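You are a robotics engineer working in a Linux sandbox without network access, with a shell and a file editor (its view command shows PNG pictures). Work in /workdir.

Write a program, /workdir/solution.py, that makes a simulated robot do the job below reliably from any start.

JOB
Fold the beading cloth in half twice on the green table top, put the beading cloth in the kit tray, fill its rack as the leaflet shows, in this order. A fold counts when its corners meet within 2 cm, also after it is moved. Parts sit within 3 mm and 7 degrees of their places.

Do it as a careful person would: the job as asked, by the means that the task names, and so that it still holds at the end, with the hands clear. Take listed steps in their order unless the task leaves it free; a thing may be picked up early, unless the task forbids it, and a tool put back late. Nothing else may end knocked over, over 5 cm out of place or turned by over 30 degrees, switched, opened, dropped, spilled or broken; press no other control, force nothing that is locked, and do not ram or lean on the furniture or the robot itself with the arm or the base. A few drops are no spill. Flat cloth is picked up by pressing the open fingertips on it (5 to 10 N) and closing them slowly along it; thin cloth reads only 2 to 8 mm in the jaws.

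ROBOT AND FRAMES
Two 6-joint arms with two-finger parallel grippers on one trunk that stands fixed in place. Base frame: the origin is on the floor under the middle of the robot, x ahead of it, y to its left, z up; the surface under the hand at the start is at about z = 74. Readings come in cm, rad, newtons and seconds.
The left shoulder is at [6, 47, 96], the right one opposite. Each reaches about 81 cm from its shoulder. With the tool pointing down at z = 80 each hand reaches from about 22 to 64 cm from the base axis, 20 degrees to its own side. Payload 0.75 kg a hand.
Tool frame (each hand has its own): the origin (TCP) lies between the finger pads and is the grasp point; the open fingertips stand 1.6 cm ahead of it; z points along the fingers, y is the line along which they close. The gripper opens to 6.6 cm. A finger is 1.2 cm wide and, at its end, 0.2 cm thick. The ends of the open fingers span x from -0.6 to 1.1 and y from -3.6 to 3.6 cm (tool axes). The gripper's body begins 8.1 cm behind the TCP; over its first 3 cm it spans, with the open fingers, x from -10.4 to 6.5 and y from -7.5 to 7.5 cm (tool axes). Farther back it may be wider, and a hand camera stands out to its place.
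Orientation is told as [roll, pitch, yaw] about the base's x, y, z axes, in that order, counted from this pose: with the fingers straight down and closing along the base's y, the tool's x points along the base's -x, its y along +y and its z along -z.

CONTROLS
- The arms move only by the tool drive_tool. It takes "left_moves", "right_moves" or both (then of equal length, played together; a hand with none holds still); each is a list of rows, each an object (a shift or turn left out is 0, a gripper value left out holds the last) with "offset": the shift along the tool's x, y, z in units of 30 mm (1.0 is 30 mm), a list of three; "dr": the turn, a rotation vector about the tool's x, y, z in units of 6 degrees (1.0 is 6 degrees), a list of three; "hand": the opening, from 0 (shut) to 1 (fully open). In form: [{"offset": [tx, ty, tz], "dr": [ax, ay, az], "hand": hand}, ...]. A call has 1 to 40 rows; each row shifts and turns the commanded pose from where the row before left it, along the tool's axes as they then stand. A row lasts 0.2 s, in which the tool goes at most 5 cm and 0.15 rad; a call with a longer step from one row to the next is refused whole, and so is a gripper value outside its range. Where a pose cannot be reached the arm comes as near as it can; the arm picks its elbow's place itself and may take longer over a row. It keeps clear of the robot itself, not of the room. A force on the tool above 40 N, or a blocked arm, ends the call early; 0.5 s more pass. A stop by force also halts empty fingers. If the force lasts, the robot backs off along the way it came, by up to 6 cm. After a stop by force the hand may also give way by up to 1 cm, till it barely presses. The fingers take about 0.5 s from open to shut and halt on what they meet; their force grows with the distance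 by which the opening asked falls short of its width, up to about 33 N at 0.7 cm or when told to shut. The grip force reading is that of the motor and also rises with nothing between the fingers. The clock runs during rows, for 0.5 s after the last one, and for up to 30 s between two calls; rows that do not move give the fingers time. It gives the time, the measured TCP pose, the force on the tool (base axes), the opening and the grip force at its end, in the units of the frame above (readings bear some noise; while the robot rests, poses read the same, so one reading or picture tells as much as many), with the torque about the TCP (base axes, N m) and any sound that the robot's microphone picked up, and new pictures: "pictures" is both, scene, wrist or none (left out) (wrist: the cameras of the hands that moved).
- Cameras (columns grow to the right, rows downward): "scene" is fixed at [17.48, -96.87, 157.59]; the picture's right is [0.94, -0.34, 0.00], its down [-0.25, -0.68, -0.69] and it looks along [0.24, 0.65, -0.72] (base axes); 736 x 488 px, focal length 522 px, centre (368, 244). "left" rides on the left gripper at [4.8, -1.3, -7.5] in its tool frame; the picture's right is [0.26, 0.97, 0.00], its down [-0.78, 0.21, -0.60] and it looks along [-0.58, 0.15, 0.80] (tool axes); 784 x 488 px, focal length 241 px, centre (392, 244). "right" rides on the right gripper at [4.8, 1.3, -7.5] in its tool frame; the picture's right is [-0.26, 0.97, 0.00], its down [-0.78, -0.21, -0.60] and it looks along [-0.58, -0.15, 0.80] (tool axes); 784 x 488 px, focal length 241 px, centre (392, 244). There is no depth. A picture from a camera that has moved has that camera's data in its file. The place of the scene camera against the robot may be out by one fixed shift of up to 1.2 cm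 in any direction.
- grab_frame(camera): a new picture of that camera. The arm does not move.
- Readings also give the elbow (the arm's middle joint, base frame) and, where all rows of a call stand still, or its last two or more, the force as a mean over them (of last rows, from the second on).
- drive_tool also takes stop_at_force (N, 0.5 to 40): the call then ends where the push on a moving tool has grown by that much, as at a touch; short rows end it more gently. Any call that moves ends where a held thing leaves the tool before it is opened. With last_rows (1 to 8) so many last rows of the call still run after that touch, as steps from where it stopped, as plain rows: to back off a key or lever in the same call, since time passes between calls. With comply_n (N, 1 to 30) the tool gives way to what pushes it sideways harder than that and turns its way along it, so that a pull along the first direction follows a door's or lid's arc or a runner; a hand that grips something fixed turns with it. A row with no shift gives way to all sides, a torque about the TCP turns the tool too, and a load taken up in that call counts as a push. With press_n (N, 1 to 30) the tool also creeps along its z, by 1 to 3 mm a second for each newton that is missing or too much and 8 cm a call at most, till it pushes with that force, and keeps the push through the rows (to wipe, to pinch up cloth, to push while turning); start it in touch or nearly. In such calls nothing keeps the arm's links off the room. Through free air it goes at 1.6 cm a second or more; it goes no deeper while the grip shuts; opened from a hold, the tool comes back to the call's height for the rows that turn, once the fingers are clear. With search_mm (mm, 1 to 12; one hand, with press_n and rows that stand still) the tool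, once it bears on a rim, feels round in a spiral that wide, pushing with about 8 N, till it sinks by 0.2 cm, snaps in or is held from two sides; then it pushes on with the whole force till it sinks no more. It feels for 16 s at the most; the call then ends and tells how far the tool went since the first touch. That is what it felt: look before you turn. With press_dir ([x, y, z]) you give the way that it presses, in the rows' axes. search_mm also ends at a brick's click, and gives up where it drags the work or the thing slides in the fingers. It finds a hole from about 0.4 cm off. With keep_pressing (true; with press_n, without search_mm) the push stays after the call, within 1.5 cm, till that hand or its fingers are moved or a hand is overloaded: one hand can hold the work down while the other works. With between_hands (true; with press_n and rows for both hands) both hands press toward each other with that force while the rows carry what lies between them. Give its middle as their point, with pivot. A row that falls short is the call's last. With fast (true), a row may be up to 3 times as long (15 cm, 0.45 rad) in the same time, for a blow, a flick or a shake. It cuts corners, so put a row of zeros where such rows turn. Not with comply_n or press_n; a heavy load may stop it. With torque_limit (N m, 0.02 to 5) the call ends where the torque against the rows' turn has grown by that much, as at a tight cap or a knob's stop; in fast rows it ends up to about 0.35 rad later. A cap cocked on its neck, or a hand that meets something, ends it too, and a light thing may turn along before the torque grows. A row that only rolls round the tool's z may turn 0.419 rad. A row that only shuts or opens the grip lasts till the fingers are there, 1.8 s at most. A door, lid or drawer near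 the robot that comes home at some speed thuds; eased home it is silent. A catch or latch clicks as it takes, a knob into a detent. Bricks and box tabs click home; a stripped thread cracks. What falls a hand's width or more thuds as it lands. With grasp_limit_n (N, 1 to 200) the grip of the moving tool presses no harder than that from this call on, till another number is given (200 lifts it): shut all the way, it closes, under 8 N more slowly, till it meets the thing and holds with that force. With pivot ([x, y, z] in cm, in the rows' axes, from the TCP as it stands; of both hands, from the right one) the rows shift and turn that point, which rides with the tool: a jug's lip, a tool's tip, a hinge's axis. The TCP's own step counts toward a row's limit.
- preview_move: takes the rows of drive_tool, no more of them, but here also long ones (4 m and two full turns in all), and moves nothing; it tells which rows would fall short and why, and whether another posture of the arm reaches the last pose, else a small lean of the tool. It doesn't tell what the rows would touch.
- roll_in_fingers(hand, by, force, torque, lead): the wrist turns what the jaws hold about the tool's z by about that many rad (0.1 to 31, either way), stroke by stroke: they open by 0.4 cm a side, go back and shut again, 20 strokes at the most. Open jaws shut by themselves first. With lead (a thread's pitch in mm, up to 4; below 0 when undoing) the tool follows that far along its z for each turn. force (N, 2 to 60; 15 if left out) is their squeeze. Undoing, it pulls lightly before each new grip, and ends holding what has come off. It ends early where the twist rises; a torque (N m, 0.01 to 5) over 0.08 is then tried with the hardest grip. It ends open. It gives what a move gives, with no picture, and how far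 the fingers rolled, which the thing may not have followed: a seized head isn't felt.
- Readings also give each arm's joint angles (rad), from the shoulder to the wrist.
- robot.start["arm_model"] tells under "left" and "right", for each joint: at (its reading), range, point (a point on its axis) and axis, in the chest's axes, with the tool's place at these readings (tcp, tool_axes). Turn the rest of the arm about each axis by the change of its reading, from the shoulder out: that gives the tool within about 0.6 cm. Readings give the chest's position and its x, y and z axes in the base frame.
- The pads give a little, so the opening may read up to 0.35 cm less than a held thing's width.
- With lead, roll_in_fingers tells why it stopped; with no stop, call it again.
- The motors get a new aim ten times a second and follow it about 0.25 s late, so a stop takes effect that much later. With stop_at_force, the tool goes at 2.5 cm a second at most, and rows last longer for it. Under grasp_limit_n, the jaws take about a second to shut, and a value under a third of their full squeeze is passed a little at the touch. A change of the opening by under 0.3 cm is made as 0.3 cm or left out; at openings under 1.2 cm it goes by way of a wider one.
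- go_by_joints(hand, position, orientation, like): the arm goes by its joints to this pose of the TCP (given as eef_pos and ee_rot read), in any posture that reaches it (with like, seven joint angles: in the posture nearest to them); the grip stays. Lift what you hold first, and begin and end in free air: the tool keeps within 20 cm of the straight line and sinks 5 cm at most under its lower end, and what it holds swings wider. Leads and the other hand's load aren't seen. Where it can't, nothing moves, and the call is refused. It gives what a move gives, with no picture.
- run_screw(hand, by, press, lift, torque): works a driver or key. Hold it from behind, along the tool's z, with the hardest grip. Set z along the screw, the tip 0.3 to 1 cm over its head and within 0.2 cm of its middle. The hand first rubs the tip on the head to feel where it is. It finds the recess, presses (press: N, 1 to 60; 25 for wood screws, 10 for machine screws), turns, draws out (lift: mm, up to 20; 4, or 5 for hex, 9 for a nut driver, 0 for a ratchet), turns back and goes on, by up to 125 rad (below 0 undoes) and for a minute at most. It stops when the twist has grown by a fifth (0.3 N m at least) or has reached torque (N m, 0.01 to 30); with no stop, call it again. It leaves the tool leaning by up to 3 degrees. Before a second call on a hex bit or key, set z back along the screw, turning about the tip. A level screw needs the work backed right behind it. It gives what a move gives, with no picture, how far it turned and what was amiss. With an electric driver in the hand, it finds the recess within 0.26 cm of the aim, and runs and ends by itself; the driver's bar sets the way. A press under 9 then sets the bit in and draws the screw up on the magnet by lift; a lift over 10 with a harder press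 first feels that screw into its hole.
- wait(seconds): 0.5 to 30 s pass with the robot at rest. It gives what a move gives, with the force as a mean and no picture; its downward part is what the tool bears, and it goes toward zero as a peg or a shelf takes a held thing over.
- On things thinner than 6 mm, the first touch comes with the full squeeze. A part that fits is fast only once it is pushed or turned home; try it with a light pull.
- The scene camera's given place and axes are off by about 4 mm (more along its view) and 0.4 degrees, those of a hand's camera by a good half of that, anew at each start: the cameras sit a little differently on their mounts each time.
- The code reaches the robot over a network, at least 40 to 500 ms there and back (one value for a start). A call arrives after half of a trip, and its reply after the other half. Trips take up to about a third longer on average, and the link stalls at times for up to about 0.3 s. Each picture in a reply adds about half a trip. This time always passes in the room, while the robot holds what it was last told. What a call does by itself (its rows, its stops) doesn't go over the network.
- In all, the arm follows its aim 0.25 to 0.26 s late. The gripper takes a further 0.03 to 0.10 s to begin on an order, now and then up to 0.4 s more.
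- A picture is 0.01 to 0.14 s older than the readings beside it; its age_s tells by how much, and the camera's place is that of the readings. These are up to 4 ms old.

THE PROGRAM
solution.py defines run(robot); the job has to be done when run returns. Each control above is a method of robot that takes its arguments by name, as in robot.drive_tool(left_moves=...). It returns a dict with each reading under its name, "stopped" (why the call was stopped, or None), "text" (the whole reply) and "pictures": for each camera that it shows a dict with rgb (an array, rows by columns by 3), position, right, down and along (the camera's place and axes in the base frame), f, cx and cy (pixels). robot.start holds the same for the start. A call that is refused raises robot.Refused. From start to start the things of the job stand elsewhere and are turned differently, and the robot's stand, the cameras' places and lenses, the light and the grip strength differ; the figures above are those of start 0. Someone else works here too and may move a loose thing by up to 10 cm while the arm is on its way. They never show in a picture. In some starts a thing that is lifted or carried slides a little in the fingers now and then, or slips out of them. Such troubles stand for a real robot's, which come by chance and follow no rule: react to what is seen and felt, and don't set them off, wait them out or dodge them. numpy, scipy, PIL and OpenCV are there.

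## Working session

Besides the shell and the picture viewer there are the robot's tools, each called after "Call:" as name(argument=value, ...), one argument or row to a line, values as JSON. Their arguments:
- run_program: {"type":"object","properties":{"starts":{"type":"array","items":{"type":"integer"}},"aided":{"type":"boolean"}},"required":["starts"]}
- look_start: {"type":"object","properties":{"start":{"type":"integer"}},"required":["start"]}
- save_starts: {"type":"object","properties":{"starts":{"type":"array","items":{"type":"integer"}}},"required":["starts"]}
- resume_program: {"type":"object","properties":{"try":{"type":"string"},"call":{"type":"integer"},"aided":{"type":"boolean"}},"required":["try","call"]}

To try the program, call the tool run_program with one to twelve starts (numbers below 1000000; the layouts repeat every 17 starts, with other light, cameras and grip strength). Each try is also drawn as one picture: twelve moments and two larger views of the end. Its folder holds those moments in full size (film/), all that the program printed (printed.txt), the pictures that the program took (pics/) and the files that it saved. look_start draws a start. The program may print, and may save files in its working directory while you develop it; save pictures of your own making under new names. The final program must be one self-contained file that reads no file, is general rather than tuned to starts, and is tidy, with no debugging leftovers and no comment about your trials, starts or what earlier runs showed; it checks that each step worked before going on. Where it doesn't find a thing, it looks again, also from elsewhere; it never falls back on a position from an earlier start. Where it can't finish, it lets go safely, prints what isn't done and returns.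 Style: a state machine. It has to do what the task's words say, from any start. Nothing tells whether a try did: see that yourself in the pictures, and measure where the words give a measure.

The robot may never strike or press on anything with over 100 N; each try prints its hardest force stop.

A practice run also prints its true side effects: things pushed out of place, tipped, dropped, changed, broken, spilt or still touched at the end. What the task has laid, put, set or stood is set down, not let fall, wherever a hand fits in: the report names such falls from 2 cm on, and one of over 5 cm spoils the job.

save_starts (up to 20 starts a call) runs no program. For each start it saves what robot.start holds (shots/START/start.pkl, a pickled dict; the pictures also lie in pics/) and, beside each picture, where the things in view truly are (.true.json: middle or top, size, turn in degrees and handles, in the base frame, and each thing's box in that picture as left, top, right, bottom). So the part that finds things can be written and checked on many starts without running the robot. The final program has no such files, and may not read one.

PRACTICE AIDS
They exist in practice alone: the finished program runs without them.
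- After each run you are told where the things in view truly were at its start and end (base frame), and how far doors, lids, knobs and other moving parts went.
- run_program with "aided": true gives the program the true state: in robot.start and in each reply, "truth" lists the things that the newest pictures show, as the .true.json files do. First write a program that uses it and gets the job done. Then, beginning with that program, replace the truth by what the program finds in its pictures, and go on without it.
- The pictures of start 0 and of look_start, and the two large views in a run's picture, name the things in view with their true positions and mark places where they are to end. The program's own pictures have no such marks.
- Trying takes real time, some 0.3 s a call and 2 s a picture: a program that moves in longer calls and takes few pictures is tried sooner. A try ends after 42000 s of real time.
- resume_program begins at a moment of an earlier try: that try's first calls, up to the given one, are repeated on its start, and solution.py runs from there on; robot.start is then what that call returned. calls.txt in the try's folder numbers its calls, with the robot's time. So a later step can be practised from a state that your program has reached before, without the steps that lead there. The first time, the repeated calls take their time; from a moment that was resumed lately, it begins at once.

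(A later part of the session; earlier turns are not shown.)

View /workdir/v/a.png

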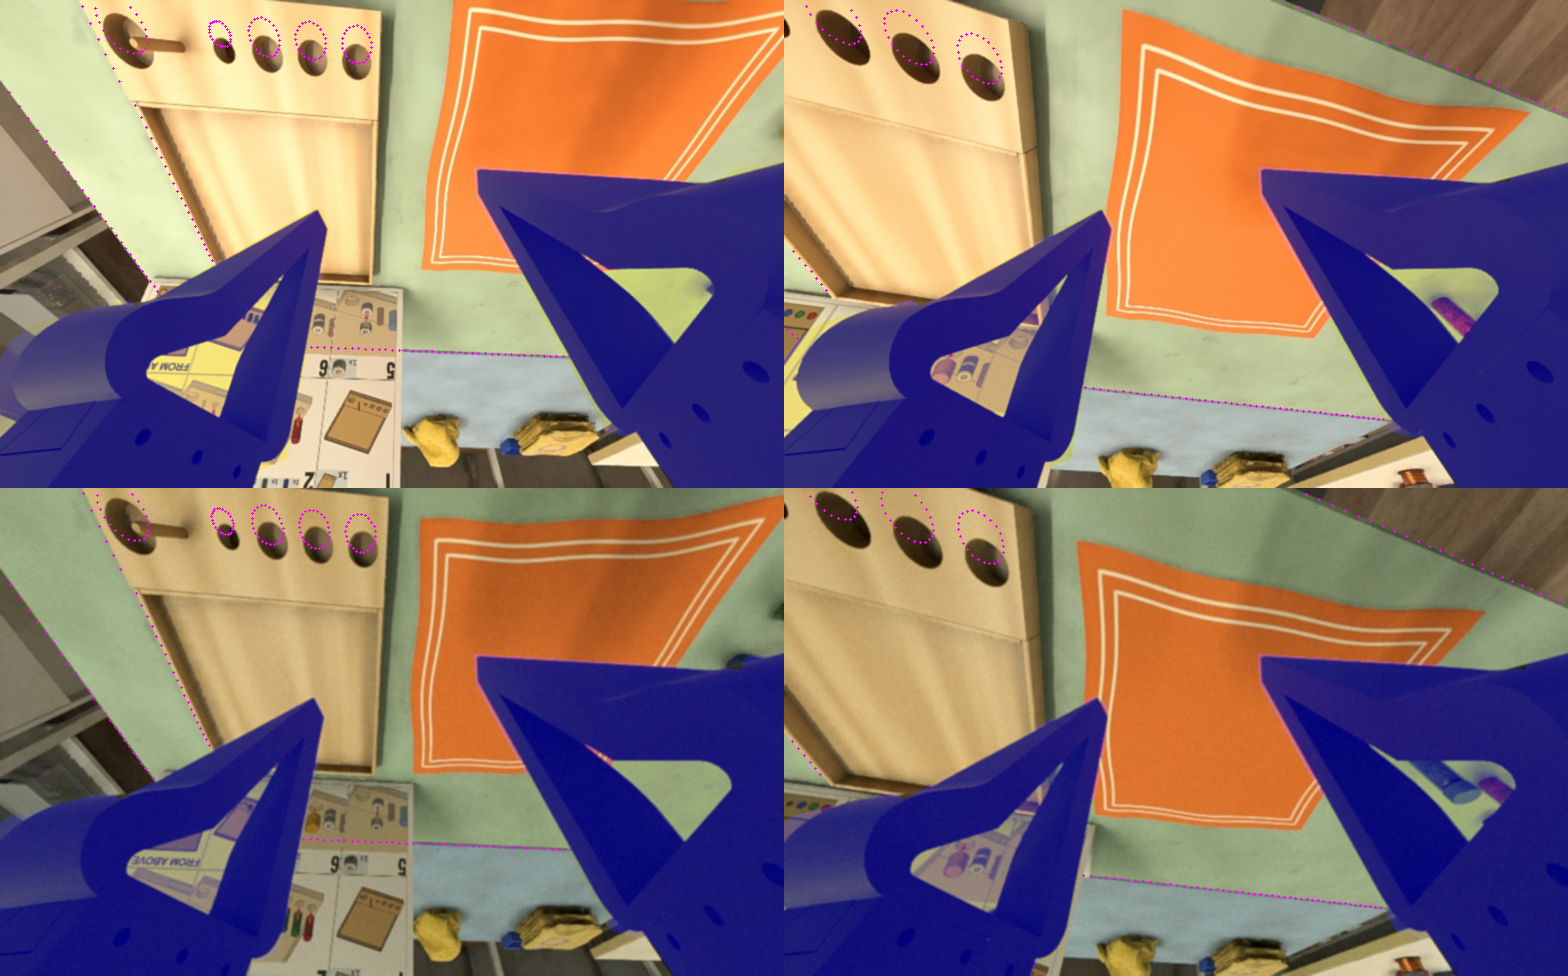

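```bash
cd /workdir; ls; ls src dev runs; wc -l src/*.py dev/*.py; cat src/a_base.py
```

```text
F.pkl
build.py
count
dev
e1.py
e2.py
e3.py
e4.py
e5.py
last.sh
mont.py
pics
poses.pkl
runs
shots
solution.py
src
start0
t1.py
t10.py
t2.py
t3.py
t4.py
t5.py
t6.py
t7.py
t8.py
t9.py
tab.py
v
world.pkl
dev:
__pycache__
exp.py
lib.py
load.py
plot.py
vis.py

runs:
002_start0
003_start0
004_start0
005_start0
005_start12
005_start6
006_start0
007_start0
008_start0
008_start17
008_start34
008_start51
009_start0
010_start0
011_start0
012_start0
012_start1
012_start17
012_start3

src:
a_base.py
b_view.py
c_world.py
d_rig.py
e_cloth.py
  163 src/a_base.py
  129 src/b_view.py
  217 src/c_world.py
  134 src/d_rig.py
   53 src/e_cloth.py
   49 dev/exp.py
   60 dev/lib.py
   27 dev/load.py
   12 dev/plot.py
   30 dev/vis.py
  874 total
"""Fold the beading cloth twice, lay it in the kit tray and fill the tray's rack.

The arms' readings are several degrees off, so each hand calibrates itself on
the edges of the table and the tray, and every grasp and insertion is guided
by the hand's own camera.  Lengths are in cm and in the base frame.
"""
import cv2
import numpy as np
from scipy.optimize import least_squares
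from scipy.spatial.transform import Rotation
import pickle, time  #DBG
T0 = time.time()  #DBG
np.set_printoptions(precision=2, suppress=True, linewidth=170)  #DBG
def dbg(*a):  #DBG
    with open("log.txt", "a") as f:  #DBG
        print(*a, file=f)  #DBG

# ---------------------------------------------------------------- the robot

SIDES = ("left", "right")
SIGN = {"left": 1.0, "right": -1.0}
UP = np.array([0.0, 0.0, 1.0])
POINTING_DOWN = np.diag([-1.0, 1.0, -1.0])
UPPER_ARM, FOREARM, HAND = 30.58, 30.0, 19.97
JAW = 6.6  # widest opening
TIP = 1.65  # fingertips ahead of the TCP

# The right hand's camera in its tool frame; the left one is its mirror image.
CAMERA_AT = np.array([4.76, 1.27, -7.52])
CAMERA_AXES = np.array([[-0.2555, 0.9668, 0.0], [-0.7756, -0.205, -0.597], [-0.5772, -0.1525, 0.8022]]).T

# The +y finger of a shut hand: its straight edges, and two hulls that cover it.
FINGER_EDGES = np.array([[[0.764, 0.063, 1.730], [1.310, 1.359, -1.068]],
                         [[-0.189, 0.012, 1.559], [-2.084, 0.532, -3.722]]])
FINGER_HULLS = (np.array([[0.76, 0.06, 1.75], [-0.19, 0.0, 1.58], [1.9, 2.5, -3.9], [-2.55, 0.6, -5.7],
                          [-2.0, 0.9, -6.0], [1.9, 0.6, -4.5], [-1.9, 2.4, -3.9]]),
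                np.array([[2.3, 2.9, -4.2], [2.4, 1.9, -4.25], [2.95, 2.2, -5.07], [2.86, 2.5, -5.3],
                          [2.6, 2.65, -5.7], [2.1, 2.65, -7.0], [-2.0, 0.9, -6.0], [-2.0, 0.9, -9.0],
                          [-2.0, 2.9, -4.2]]))

# --------------------------------------------------------------- the things

TABLE_Z = 74.0
TABLE_HALF = np.array([30.0, 60.0])

# The tray's frame starts at the middle of the rack's outer edge, x into the tray.
TRAY_LENGTH, TRAY_HALF, RACK_DEPTH = 32.0, 12.0, 8.0
RACK_Z, RIM_Z, TRAY_FLOOR_Z = TABLE_Z + 2.5, TABLE_Z + 2.1, TABLE_Z + 0.5
RACK_X = 3.52
HOLES = {"red tube": (9.91, 1.25), "green tube": (6.02, 1.25), "blue tube": (2.14, 1.25),
         "needle case": (-1.55, 0.83), "wax": (-9.49, 1.79)}  # y and radius
#PARTS


class Trouble(Exception):
    """A step did not work out and the job cannot go on."""


# ----------------------------------------------------------------- geometry

def norm(v):
    return np.linalg.norm(v, axis=-1)


def unit(v):
    v = np.asarray(v, float)
    return v / np.maximum(norm(v), 1e-9)[..., None]


def turn(vector):
    return Rotation.from_rotvec(vector).as_matrix()


def turn_between(a, b):
    """Rotation vector, in the outer frame, that takes orientation a to b."""
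    return Rotation.from_matrix(b @ a.T).as_rotvec()


def heading(v):
    return float(np.arctan2(v[1], v[0]))


def toward(angle):
    return np.array([np.cos(angle), np.sin(angle), 0.0])


def wrap(angle, period=2 * np.pi):
    return (angle + period / 2) % period - period / 2


def at_height(p, z):
    return np.array([p[0], p[1], z], float)


def attitude(yaw, lean=0.0, lean_to=0.0):
    """Tool axes with this yaw, the fingers leaning from straight down toward heading lean_to."""
    return turn(np.cross(toward(lean_to), UP) * lean) @ turn(UP * yaw) @ POINTING_DOWN


def circle(centre, radius, axis=UP, count=24):
    """Points and tangents of a circle that runs anticlockwise about its axis."""
    u = unit(np.cross([0.31, 0.95, 0.02], axis))
    v = np.cross(axis, u)
    a = np.linspace(0, 2 * np.pi, count, endpoint=False)[:, None]
    return centre + radius * (np.cos(a) * u + np.sin(a) * v), np.cos(a) * v - np.sin(a) * u


def segment(a, b, count):
    """Points and tangents along a straight edge."""
    a, b = np.asarray(a, float), np.asarray(b, float)
    t = (np.arange(count)[:, None] + 0.5) / count
    return a + t * (b - a), np.tile(unit(b - a), (count, 1))


def from_frame(frame, points):
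    """Points given in a frame (x, y, yaw) on the table, as seen in the base frame."""
    return np.asarray(points, float) @ turn(UP * frame[2]).T + [frame[0], frame[1], 0.0]


def into_frame(frame, points):
    return (np.asarray(points, float) - [frame[0], frame[1], 0.0]) @ turn(UP * frame[2])


def shoulder(side):
    return np.array([6.0, 47.0 * SIGN[side], 96.0])


def stretch(side, p, R):
    """Distance from shoulder to wrist that this tool pose needs."""
    return float(norm(p - R[:, 2] * HAND - shoulder(side)))


def arm_joints(side, p, R):
    """Axes and places of the six joints for a tool pose."""
    base, wrist = shoulder(side), p - R[:, 2] * HAND
    across = unit(np.cross(UP, wrist - base))
    span = min(stretch(side, p, R), UPPER_ARM + FOREARM - 0.01)
    rise = np.arccos((UPPER_ARM ** 2 + span ** 2 - FOREARM ** 2) / (2 * UPPER_ARM * span))
    elbow = base + UPPER_ARM * turn(-across * rise) @ unit(wrist - base)
    forearm = unit(wrist - elbow)
    axes = [UP, across, across, forearm, unit(np.cross(forearm, R[:, 2])), R[:, 2]]
    return np.array(axes), np.array([base, base, elbow, wrist, wrist, wrist])


def project(points, centre, axes, lens):
    q = (np.asarray(points, float) - centre) @ axes
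    return q[..., :2] / np.maximum(q[..., 2:], 0.3) * lens[0] + lens[1:]


def robust_fit(misfit, x, mean, precision, scale, rounds=4):
    """Gauss-Newton on misfit(x) with Cauchy weights and a Gaussian prior.

    Returns x and the information that the misfits alone hold about it.
    """
    information = np.zeros_like(precision)
    for _ in range(rounds):
        e = misfit(x)
        J = np.array([misfit(x + d) - e for d in np.eye(len(x)) * 1e-5]).T / 1e-5
        w = 1.0 / (scale ** 2 + e ** 2)
        information = J.T @ (J * w[:, None])
        x = x - np.linalg.solve(information + precision, J.T @ (e * w) + precision @ (x - mean))
    return x, information
```

```bash
cd /workdir; cat src/b_view.py src/c_world.py
```

```text
# ----------------------------------------------------------------- pictures

def sample(image, uv):
    """Bilinear samples of an image at an array of pixel positions."""
    uv = np.asarray(uv, np.float32)
    flat = uv.reshape(uv.shape[0], -1, 2)
    out = cv2.remap(image, flat[..., 0], flat[..., 1], cv2.INTER_LINEAR, borderMode=cv2.BORDER_REPLICATE)
    return out.reshape(uv.shape[:-1] + image.shape[2:])


def scan(image, uv, normal, reach):
    """Find the steepest rise of an image along each normal, within reach pixels.

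    For a colour image it is the steepest change.  Returns offsets and strengths.
    """
    reach = np.broadcast_to(reach, len(uv))[:, None]
    far = np.ceil(reach.max()) + 1.5
    s = np.arange(-far, far + 0.1, 0.5)
    along = normal[:, None, ::-1] * [-1, 1]
    line = uv[:, None] + normal[:, None] * s[None, :, None]
    profile = sum(sample(image, line + k * along) for k in (-1, 0, 1)) / 3
    rise, s = profile[:, 4:] - profile[:, :-4], s[2:-2]
    if rise.ndim == 3:
        rise = norm(rise)
    best = np.argmax(rise * (1 - 0.4 * (s / reach) ** 2) * (abs(s) <= reach), axis=1).clip(1, len(s) - 2)
    a, b, c = (rise[np.arange(len(uv)), best + k] for k in (-1, 0, 1))
    shift = np.clip(0.5 * (a - c) / np.minimum(a - 2 * b + c, -1e-6), -1, 1)
    return s[best] + 0.5 * shift, b * ((b >= a) & (b >= c))


class View:
    """A picture with its camera's pose and its colours measured against the table's green."""

    def __init__(self, picture, green=(-0.085, -0.2)):
        self.lens = np.array([picture["f"], picture["cx"] - 0.5, picture["cy"] - 0.5])
        self.centre = np.array(picture["position"], float)
        self.axes = np.array([picture["right"], picture["down"], picture["along"]], float).T
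        self.rgb = cv2.GaussianBlur(picture["rgb"].astype(np.float32), (0, 0), 0.7)
        log = np.log(self.rgb + 10)
        red, blue = log[..., 0] - log[..., 1], log[..., 2] - log[..., 1]
        for width in (0.1, 0.05):
            table = (abs(red - green[0]) < 0.7 * width) & (abs(blue - green[1]) < width) & (self.rgb[..., 1] > 70)
            if table.sum() > 3000:
                green = (float(np.median(red[table])), float(np.median(blue[table])))
        self.green = green
        self.level = float(np.median(self.rgb[..., 1][table])) if table.sum() > 3000 else 170.0
        self.red, self.blue, self.light = red - green[0], blue - green[1], log.mean(axis=2)
        self.tint = np.minimum(np.hypot(self.red, 0.7 * self.blue), 0.2)
        self.blind = np.zeros(red.shape, np.uint8)

    def pixel(self, points):
        return project(points, self.centre, self.axes, self.lens)

    def on_plane(self, uv, z):
        """Where the rays of these pixels meet the level plane at height z."""
        uv = np.asarray(uv, float)
        ray = np.concatenate([(uv - self.lens[1:]) / self.lens[0], np.ones(uv.shape[:-1] + (1,))], -1) @ self.axes.T
        return self.centre + ray * (z - self.centre[2]) / np.minimum(ray[..., 2:], -1e-3)

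    def open_at(self, uv):
        """Which pixels lie in the picture and clear of the fingers."""
        u, v = np.round(uv[..., 0]).astype(int), np.round(uv[..., 1]).astype(int)
        rows, columns = self.blind.shape
        inside = (u > 2) & (u < columns - 3) & (v > 2) & (v < rows - 3)
        return inside & (self.blind[v.clip(0, rows - 1), u.clip(0, columns - 1)] == 0)

    def sees(self, points):
        return self.open_at(self.pixel(points)) & ((points - self.centre) @ self.axes[:, 2] > 1.5)

    def edge_normals(self, points, tangents):
        """Pixels of edge points and the normals to their left in the picture."""
        uv = self.pixel(points)
        along = unit(self.pixel(points + 0.01 * tangents) - uv)
        return uv, along[:, ::-1] * [1, -1]

    def from_above(self, image, grid):
        """An image resampled at a grid of points, and where the grid is in sight."""
        return sample(image.astype(np.float32), self.pixel(grid)), self.sees(grid)

    def is_table(self):
        return (self.tint < 0.075) & (self.rgb[..., 1] > 0.25 * self.level)

    def is_cloth(self):
        return (self.red > 0.36) & (self.blue < -0.2) & (self.red - self.blue > 0.75) & (self.red + self.blue < 0.55)

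    def is_wood(self):
        return (self.red > 0.085) & (self.red < 0.4) & (self.blue < 0.08) & (self.rgb[..., 1] > 0.4 * self.level)


def level_grid(low, high, cell, z):
    """Points of a level grid, rows along x and columns along y."""
    x, y = np.meshgrid(np.arange(low[0], high[0], cell), np.arange(low[1], high[1], cell), indexing="ij")
    return np.stack([x, y, np.full(x.shape, z)], axis=-1)


def place_finger(points, opening, sign):
    return (points + [0.0, opening / 2, 0.0]) * [1.0, sign, 1.0]


def mounted_camera(side, error):
    """A hand camera's place and axes in the tool frame, given the error of its mount."""
    mirror = np.array([1.0, -SIGN[side], 1.0])
    axes = mirror[:, None] * CAMERA_AXES * [mirror[1], 1.0, 1.0]
    return CAMERA_AT * mirror + error[:3], turn(error[3:]) @ Rotation.from_matrix(axes).as_matrix()


def fit_mount(side, shots):
    """The error of a camera's mount, from the finger edges in (view, opening) pairs."""
    error = np.zeros(6)
    precision = np.diag(np.array([0.2, 0.2, 0.2, 0.003, 0.003, 0.003]) ** -2.0)
    for reach in (14, 9, 5, 3, 2):
        found = []
        for view, opening in shots:
            view.centre, view.axes = mounted_camera(side, error)
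            for sign in (1, -1):
                edges = place_finger(FINGER_EDGES, opening, sign)
                for a, b in (*edges, edges[:, 0]):
                    points, tangents = segment(a, b, int(3 + 4 * norm(b - a)))
                    uv, normal = view.edge_normals(points, tangents)
                    normal *= np.sign(normal[0] @ (uv[0] - view.pixel(edges.mean(axis=(0, 1)))))
                    offset, strength = scan(np.log(view.rgb.mean(axis=2) + 40), uv, normal, reach)
                    found.append(np.hstack([points, uv + normal * offset[:, None], normal])[strength > 0.15])
        points, uv, normal = np.split(np.vstack(found), [3, 5], axis=1)
        error, _ = robust_fit(
            lambda e: ((project(points, *mounted_camera(side, e), shots[0][0].lens) - uv) * normal).sum(axis=1),
            error, np.zeros(6), precision, reach / 4)
    return error


# -------------------------------------------------------------- calibration

class World:
    """Kalman filter over both arms' errors and the poses of the table and the tray."""

    ARM_SPREAD = np.array([0.045] * 6 + [0.008] * 4 + [0.4] * 3 + [0.25] * 9)
    PLAY = np.array([0.12, 0.12, 0.1, 0.004, 0.004, 0.004])  # what no model of the arm foretells

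    def __init__(self):
        n = len(self.ARM_SPREAD)
        self.slots = {"left": slice(0, n), "right": slice(n, 2 * n)}
        self.state = np.zeros(2 * n + 6)
        self.spread = np.diag(np.r_[self.ARM_SPREAD, self.ARM_SPREAD, 4.0, 4.0, 0.06, 1.0, 1.0, 0.04] ** 2)
        self.mount = {side: mounted_camera(side, np.zeros(6)) for side in SIDES}
        self.table_found = self.tray_found = False
        self.filled = set()
        for side in SIDES:  # the TCP is known to be read nearly right
            A = np.zeros((3, len(self.state)))
            A[:, self.slots[side]] = self.error_terms(side, np.array([40.0, 20.0 * SIGN[side], 85.0]), attitude(0))[:3]
            gain = self.spread @ A.T @ np.linalg.inv(A @ self.spread @ A.T + 0.5 ** 2 * np.eye(3))
            self.spread -= gain @ A @ self.spread

    @property
    def table(self):
        return self.state[-6:-3]

    @property
    def tray(self):
        return self.state[-3:]

    @staticmethod
    def error_terms(side, p, R):
        """How joint offsets, sag and a smooth position error shift and turn the tool."""
        axes, places = arm_joints(side, p, R)
        joints = np.vstack([np.cross(axes, p - places).T, axes.T])
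        weight = p - 10 * R[:, 2] - 4 * R[:, 0]
        load = (np.cross(weight - places, -UP) * axes).sum(axis=1) / [1, 45, 30, 5, 5, 1]
        where = (p - [40.0, 20.0 * SIGN[side], 85.0]) / 20
        field = np.kron(np.r_[1.0, where], np.eye(3))
        return np.hstack([joints, (joints * load)[:, 1:5], np.vstack([field, 0 * field])])

    def error(self, side, p, R):
        return self.error_terms(side, p, R) @ self.state[self.slots[side]]

    def true_pose(self, side, p, R):
        e = self.error(side, p, R)
        return p + e[:3], turn(e[3:]) @ R

    def read_pose(self, side, p, R):
        """The reading at which the tool truly has this pose."""
        q, Q = p, R
        for _ in range(2):
            e = self.error(side, q, Q)
            q, Q = p - e[:3], turn(-e[3:]) @ R
        return q, Q

    def camera(self, side, p, R):
        centre, axes = self.mount[side]
        return p + R @ centre, R @ axes

    def on_table(self, points, margin=0.0):
        return (abs(into_frame(self.table, points)[..., :2]) < TABLE_HALF - margin).all(axis=-1)

    def in_tray(self, points, margin=0.0):
        local = into_frame(self.tray, points)
        return (abs(local[..., 0] - TRAY_LENGTH / 2) < TRAY_LENGTH / 2 + margin) & (abs(local[..., 1]) < TRAY_HALF + margin)

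    def set_tray(self, pose):
        self.state[-3:] = pose
        self.spread[-3:, :] = self.spread[:, -3:] = 0.0
        self.spread[-3:, -3:] = np.diag([0.5, 0.5, 0.025]) ** 2
        self.tray_found = True

    def edges(self, view):
        """Known edges as (kind, points, tangents) in their own frames, outside to the left."""
        (x, y), z = TABLE_HALF, TABLE_Z - 0.1
        eye = into_frame(self.table, view.centre)
        out = [("table", *segment((-x, y, z), (x, y, z), 50)), ("table", *segment((x, -y, z), (-x, -y, z), 50)),
               ("seam", *segment((x, y, z), (x, -y, z), 80))]
        if eye[0] > -x:
            out.append(("table", *segment((-x, -y, z), (-x, y, z), 120)))
        if self.tray_found:
            eye, w = into_frame(self.tray, view.centre), TRAY_HALF
            near = RACK_Z if eye[0] > 0 else TABLE_Z
            out.append(("tray", *segment((0, -w, near), (0, w, near), 30)))
            for s in (1, -1):
                if s * eye[1] < w:
                    for a, b, top in ((0, RACK_DEPTH, RACK_Z), (RACK_DEPTH + 1, TRAY_LENGTH, RIM_Z)):
                        out.append(("tray", *segment(*[(a, s * w, top), (b, s * w, top)][::s], int(b - a))))
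            for name, (y, radius) in HOLES.items():
                if name not in self.filled:
                    points, tangents = circle(np.array([RACK_X, y, RACK_Z]), radius)
                    out.append(("hole", points, -tangents))
        return out

    def locate(self, side, view, p, R, learn=True):
        """Fit the true tool pose of a picture to the known edges; view.tool gets it."""
        A = np.zeros((12, len(self.state)))
        A[:6, self.slots[side]] = self.error_terms(side, p, R)
        A[6:, -6:] = np.eye(6)
        mean = A @ self.state
        prior = A @ self.spread @ A.T + np.diag(np.r_[self.PLAY, np.zeros(6)] ** 2)
        precision = np.linalg.inv(prior)

        def pixels(z, points, on_tray):
            placed = np.where(on_tray[:, None], from_frame(z[9:], points), from_frame(z[6:9], points))
            return project(placed, *self.camera(side, p + z[:3], turn(z[3:6]) @ R), view.lens)

        def settle(z):
            view.tool = (p + z[:3], turn(z[3:6]) @ R)
            view.centre, view.axes = self.camera(side, *view.tool)

        z, spread, information = mean, prior, np.zeros((12, 12))
        settle(z)
        edges = self.edges(view)
        kinds = np.concatenate([[kind] * len(points) for kind, points, _ in edges])
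        points, tangents = (np.vstack([edge[k] for edge in edges]) for k in (1, 2))
        on_tray = (kinds == "tray") | (kinds == "hole")
        view.rack_fit = 0
        for least in (4.0, 4.0, 3.0, 2.5, 2.0):
            uv = pixels(z, points, on_tray)
            normal = unit(pixels(z, points + 0.01 * tangents, on_tray) - uv)[:, ::-1] * [1, -1]
            J = np.array([((pixels(z + d, points, on_tray) - uv) * normal).sum(axis=1) for d in np.eye(12) * 1e-5]).T / 1e-5
            reach = least + 3 * np.sqrt(((J @ spread) * J).sum(axis=1))
            placed = np.where(on_tray[:, None], from_frame(z[9:], points), from_frame(z[6:9], points))
            span = view.lens[0] / norm(placed - view.centre)
            usable = view.sees(placed) & (reach < np.where(kinds == "hole", 1.3 * span, np.where(on_tray, 45, 150)))
            found, hit = self.find_edges(view, kinds, uv, normal, np.minimum(reach, 70), usable)
            if hit.sum() < 12:
                break
            scale = np.maximum(reach[hit] / 4, 0.7)
            for shrink in (2.0, 1.0, 0.5):
                z, information = robust_fit(
                    lambda x: ((pixels(x, points[hit], on_tray[hit]) - found[hit]) * normal[hit]).sum(axis=1),
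                    z, mean, precision, np.maximum(scale * shrink, 0.7), rounds=2)
            information *= 0.25  # neighbouring edge points share their errors
            spread = np.linalg.inv(precision + 0.3 * information)
            settle(z)
            close = hit & (abs(((pixels(z, points, on_tray) - found) * normal).sum(axis=1)) < 1.2)
            view.rack_fit = int((close & (kinds == "hole")).sum())
            view.rack_due = int((usable & (kinds == "hole")).sum())
            view.fit = (int(close.sum()), int(hit.sum()), int(usable.sum()), found[close], found[hit & ~close])  #DBG
        view.z, view.info, view.surprise = z, information, z - mean  #DBG
        if learn:
            gain = self.spread @ A.T @ precision
            self.state = self.state + gain @ (z - mean)
            self.spread = self.spread - gain @ (prior - np.linalg.inv(precision + information)) @ gain.T

    @staticmethod
    def find_edges(view, kinds, uv, normal, reach, usable):
        """Search across each edge for the change of colour that belongs to its kind."""
        found, hit = uv.copy(), np.zeros(len(uv), bool)
        looks = {"table": (view.tint, 0.035), "seam": (view.blue.clip(0, 0.3), 0.045),
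                 "tray": (-view.red.clip(0, 0.25), 0.04), "hole": (view.light, 0.15)}
        table, cloth = view.is_table().astype(np.float32), view.is_cloth().astype(np.float32)
        for kind, (image, least) in looks.items():
            i = np.flatnonzero(usable & (kinds == kind))
            if len(i) == 0:
                continue
            offset, strength = scan(image, uv[i], normal[i], reach[i])
            found[i] = uv[i] + normal[i] * offset[:, None]
            inner, outer = found[i] - 4 * normal[i], found[i] + 4 * normal[i]
            good = (strength > least) & view.open_at(inner) & view.open_at(outer)
            good &= (sample(cloth, inner) < 0.5) | (kind == "hole")
            if kind == "table":
                good &= (sample(table, inner) > 0.5) & (sample(table, outer) < 0.5) & (sample(cloth, outer) < 0.5)
            elif kind == "seam":
                good &= (sample(table, inner) > 0.5) & (sample(view.blue, outer) > 0.12) & (sample(view.red, outer) < 0.04)
            elif kind == "tray":
                good &= sample(view.red, outer) < 0.07
            else:
                good &= sample(view.is_wood().astype(np.float32), outer) + (sample(view.rgb[..., 1], outer) > 240) > 0.5
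            hit[i] = good
        return found, hit

    def find_table(self, views):
        """Lay the table's rectangle over the green that the pictures show."""
        cell = 1.0
        grid = level_grid((-30, -130), (150, 130), cell, TABLE_Z)
        votes = np.zeros(grid.shape[:2], np.float32)
        for view in views:
            green, seen = view.from_above(view.is_table(), grid)
            dark, _ = view.from_above((view.rgb.max(axis=2) < 0.35 * view.level) | view.is_cloth(), grid)
            votes += seen * (green - 0.4 * (1 - green) * (1 - dark))
        size = np.round(2 * TABLE_HALF / cell).astype(int)
        score = cv2.boxFilter(votes, -1, (int(size[1]), int(size[0])), normalize=False, borderType=cv2.BORDER_CONSTANT)
        if score.max() < 400:
            return False
        best = score > score.max() - 10
        self.state[-6:-3] = np.r_[grid[best].mean(axis=0)[:2], 0.0]
        self.table_found = True
        return True

    def search_tray(self, views):
        """The pose at which the tray's outline best covers the wood on the table, or None."""
        cell, best = 0.4, (0.0, None)
        local = level_grid((-3, -TRAY_HALF - 3), (TRAY_LENGTH + 3, TRAY_HALF + 3), cell, RIM_Z)
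        inside = (abs(local[..., 0] - TRAY_LENGTH / 2) < TRAY_LENGTH / 2) & (abs(local[..., 1]) < TRAY_HALF)
        template = np.where(inside, 1.0, -1.5).astype(np.float32)
        for y, radius in HOLES.values():
            template[np.hypot(local[..., 0] - RACK_X, local[..., 1] - y) < radius] = -3.0
        for yaw in self.table[2] + np.radians(np.arange(-24, 25, 2)):
            grid = from_frame((*self.table[:2], yaw), level_grid((-40, -68), (40, 68), cell, RIM_Z))
            votes = np.zeros(grid.shape[:2], np.float32)
            for view in views:
                wood = view.is_wood() & (view.rgb[..., 0] > 0.8 * view.level)
                vote, seen = view.from_above(wood.astype(np.float32) - view.is_table(), grid)
                votes += vote * seen * self.on_table(grid)
            score = cv2.matchTemplate(votes / len(views), template, cv2.TM_CCORR)
            i, j = np.unravel_index(score.argmax(), score.shape)
            if score[i, j] > best[0]:
                origin = grid[i, j] - turn(UP * yaw) @ local[0, 0]
                best = (score[i, j], np.array([origin[0], origin[1], yaw]))
        dbg("tray score", best)  #DBG
        return best[1] if best[0] * cell ** 2 > 150 else None
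```

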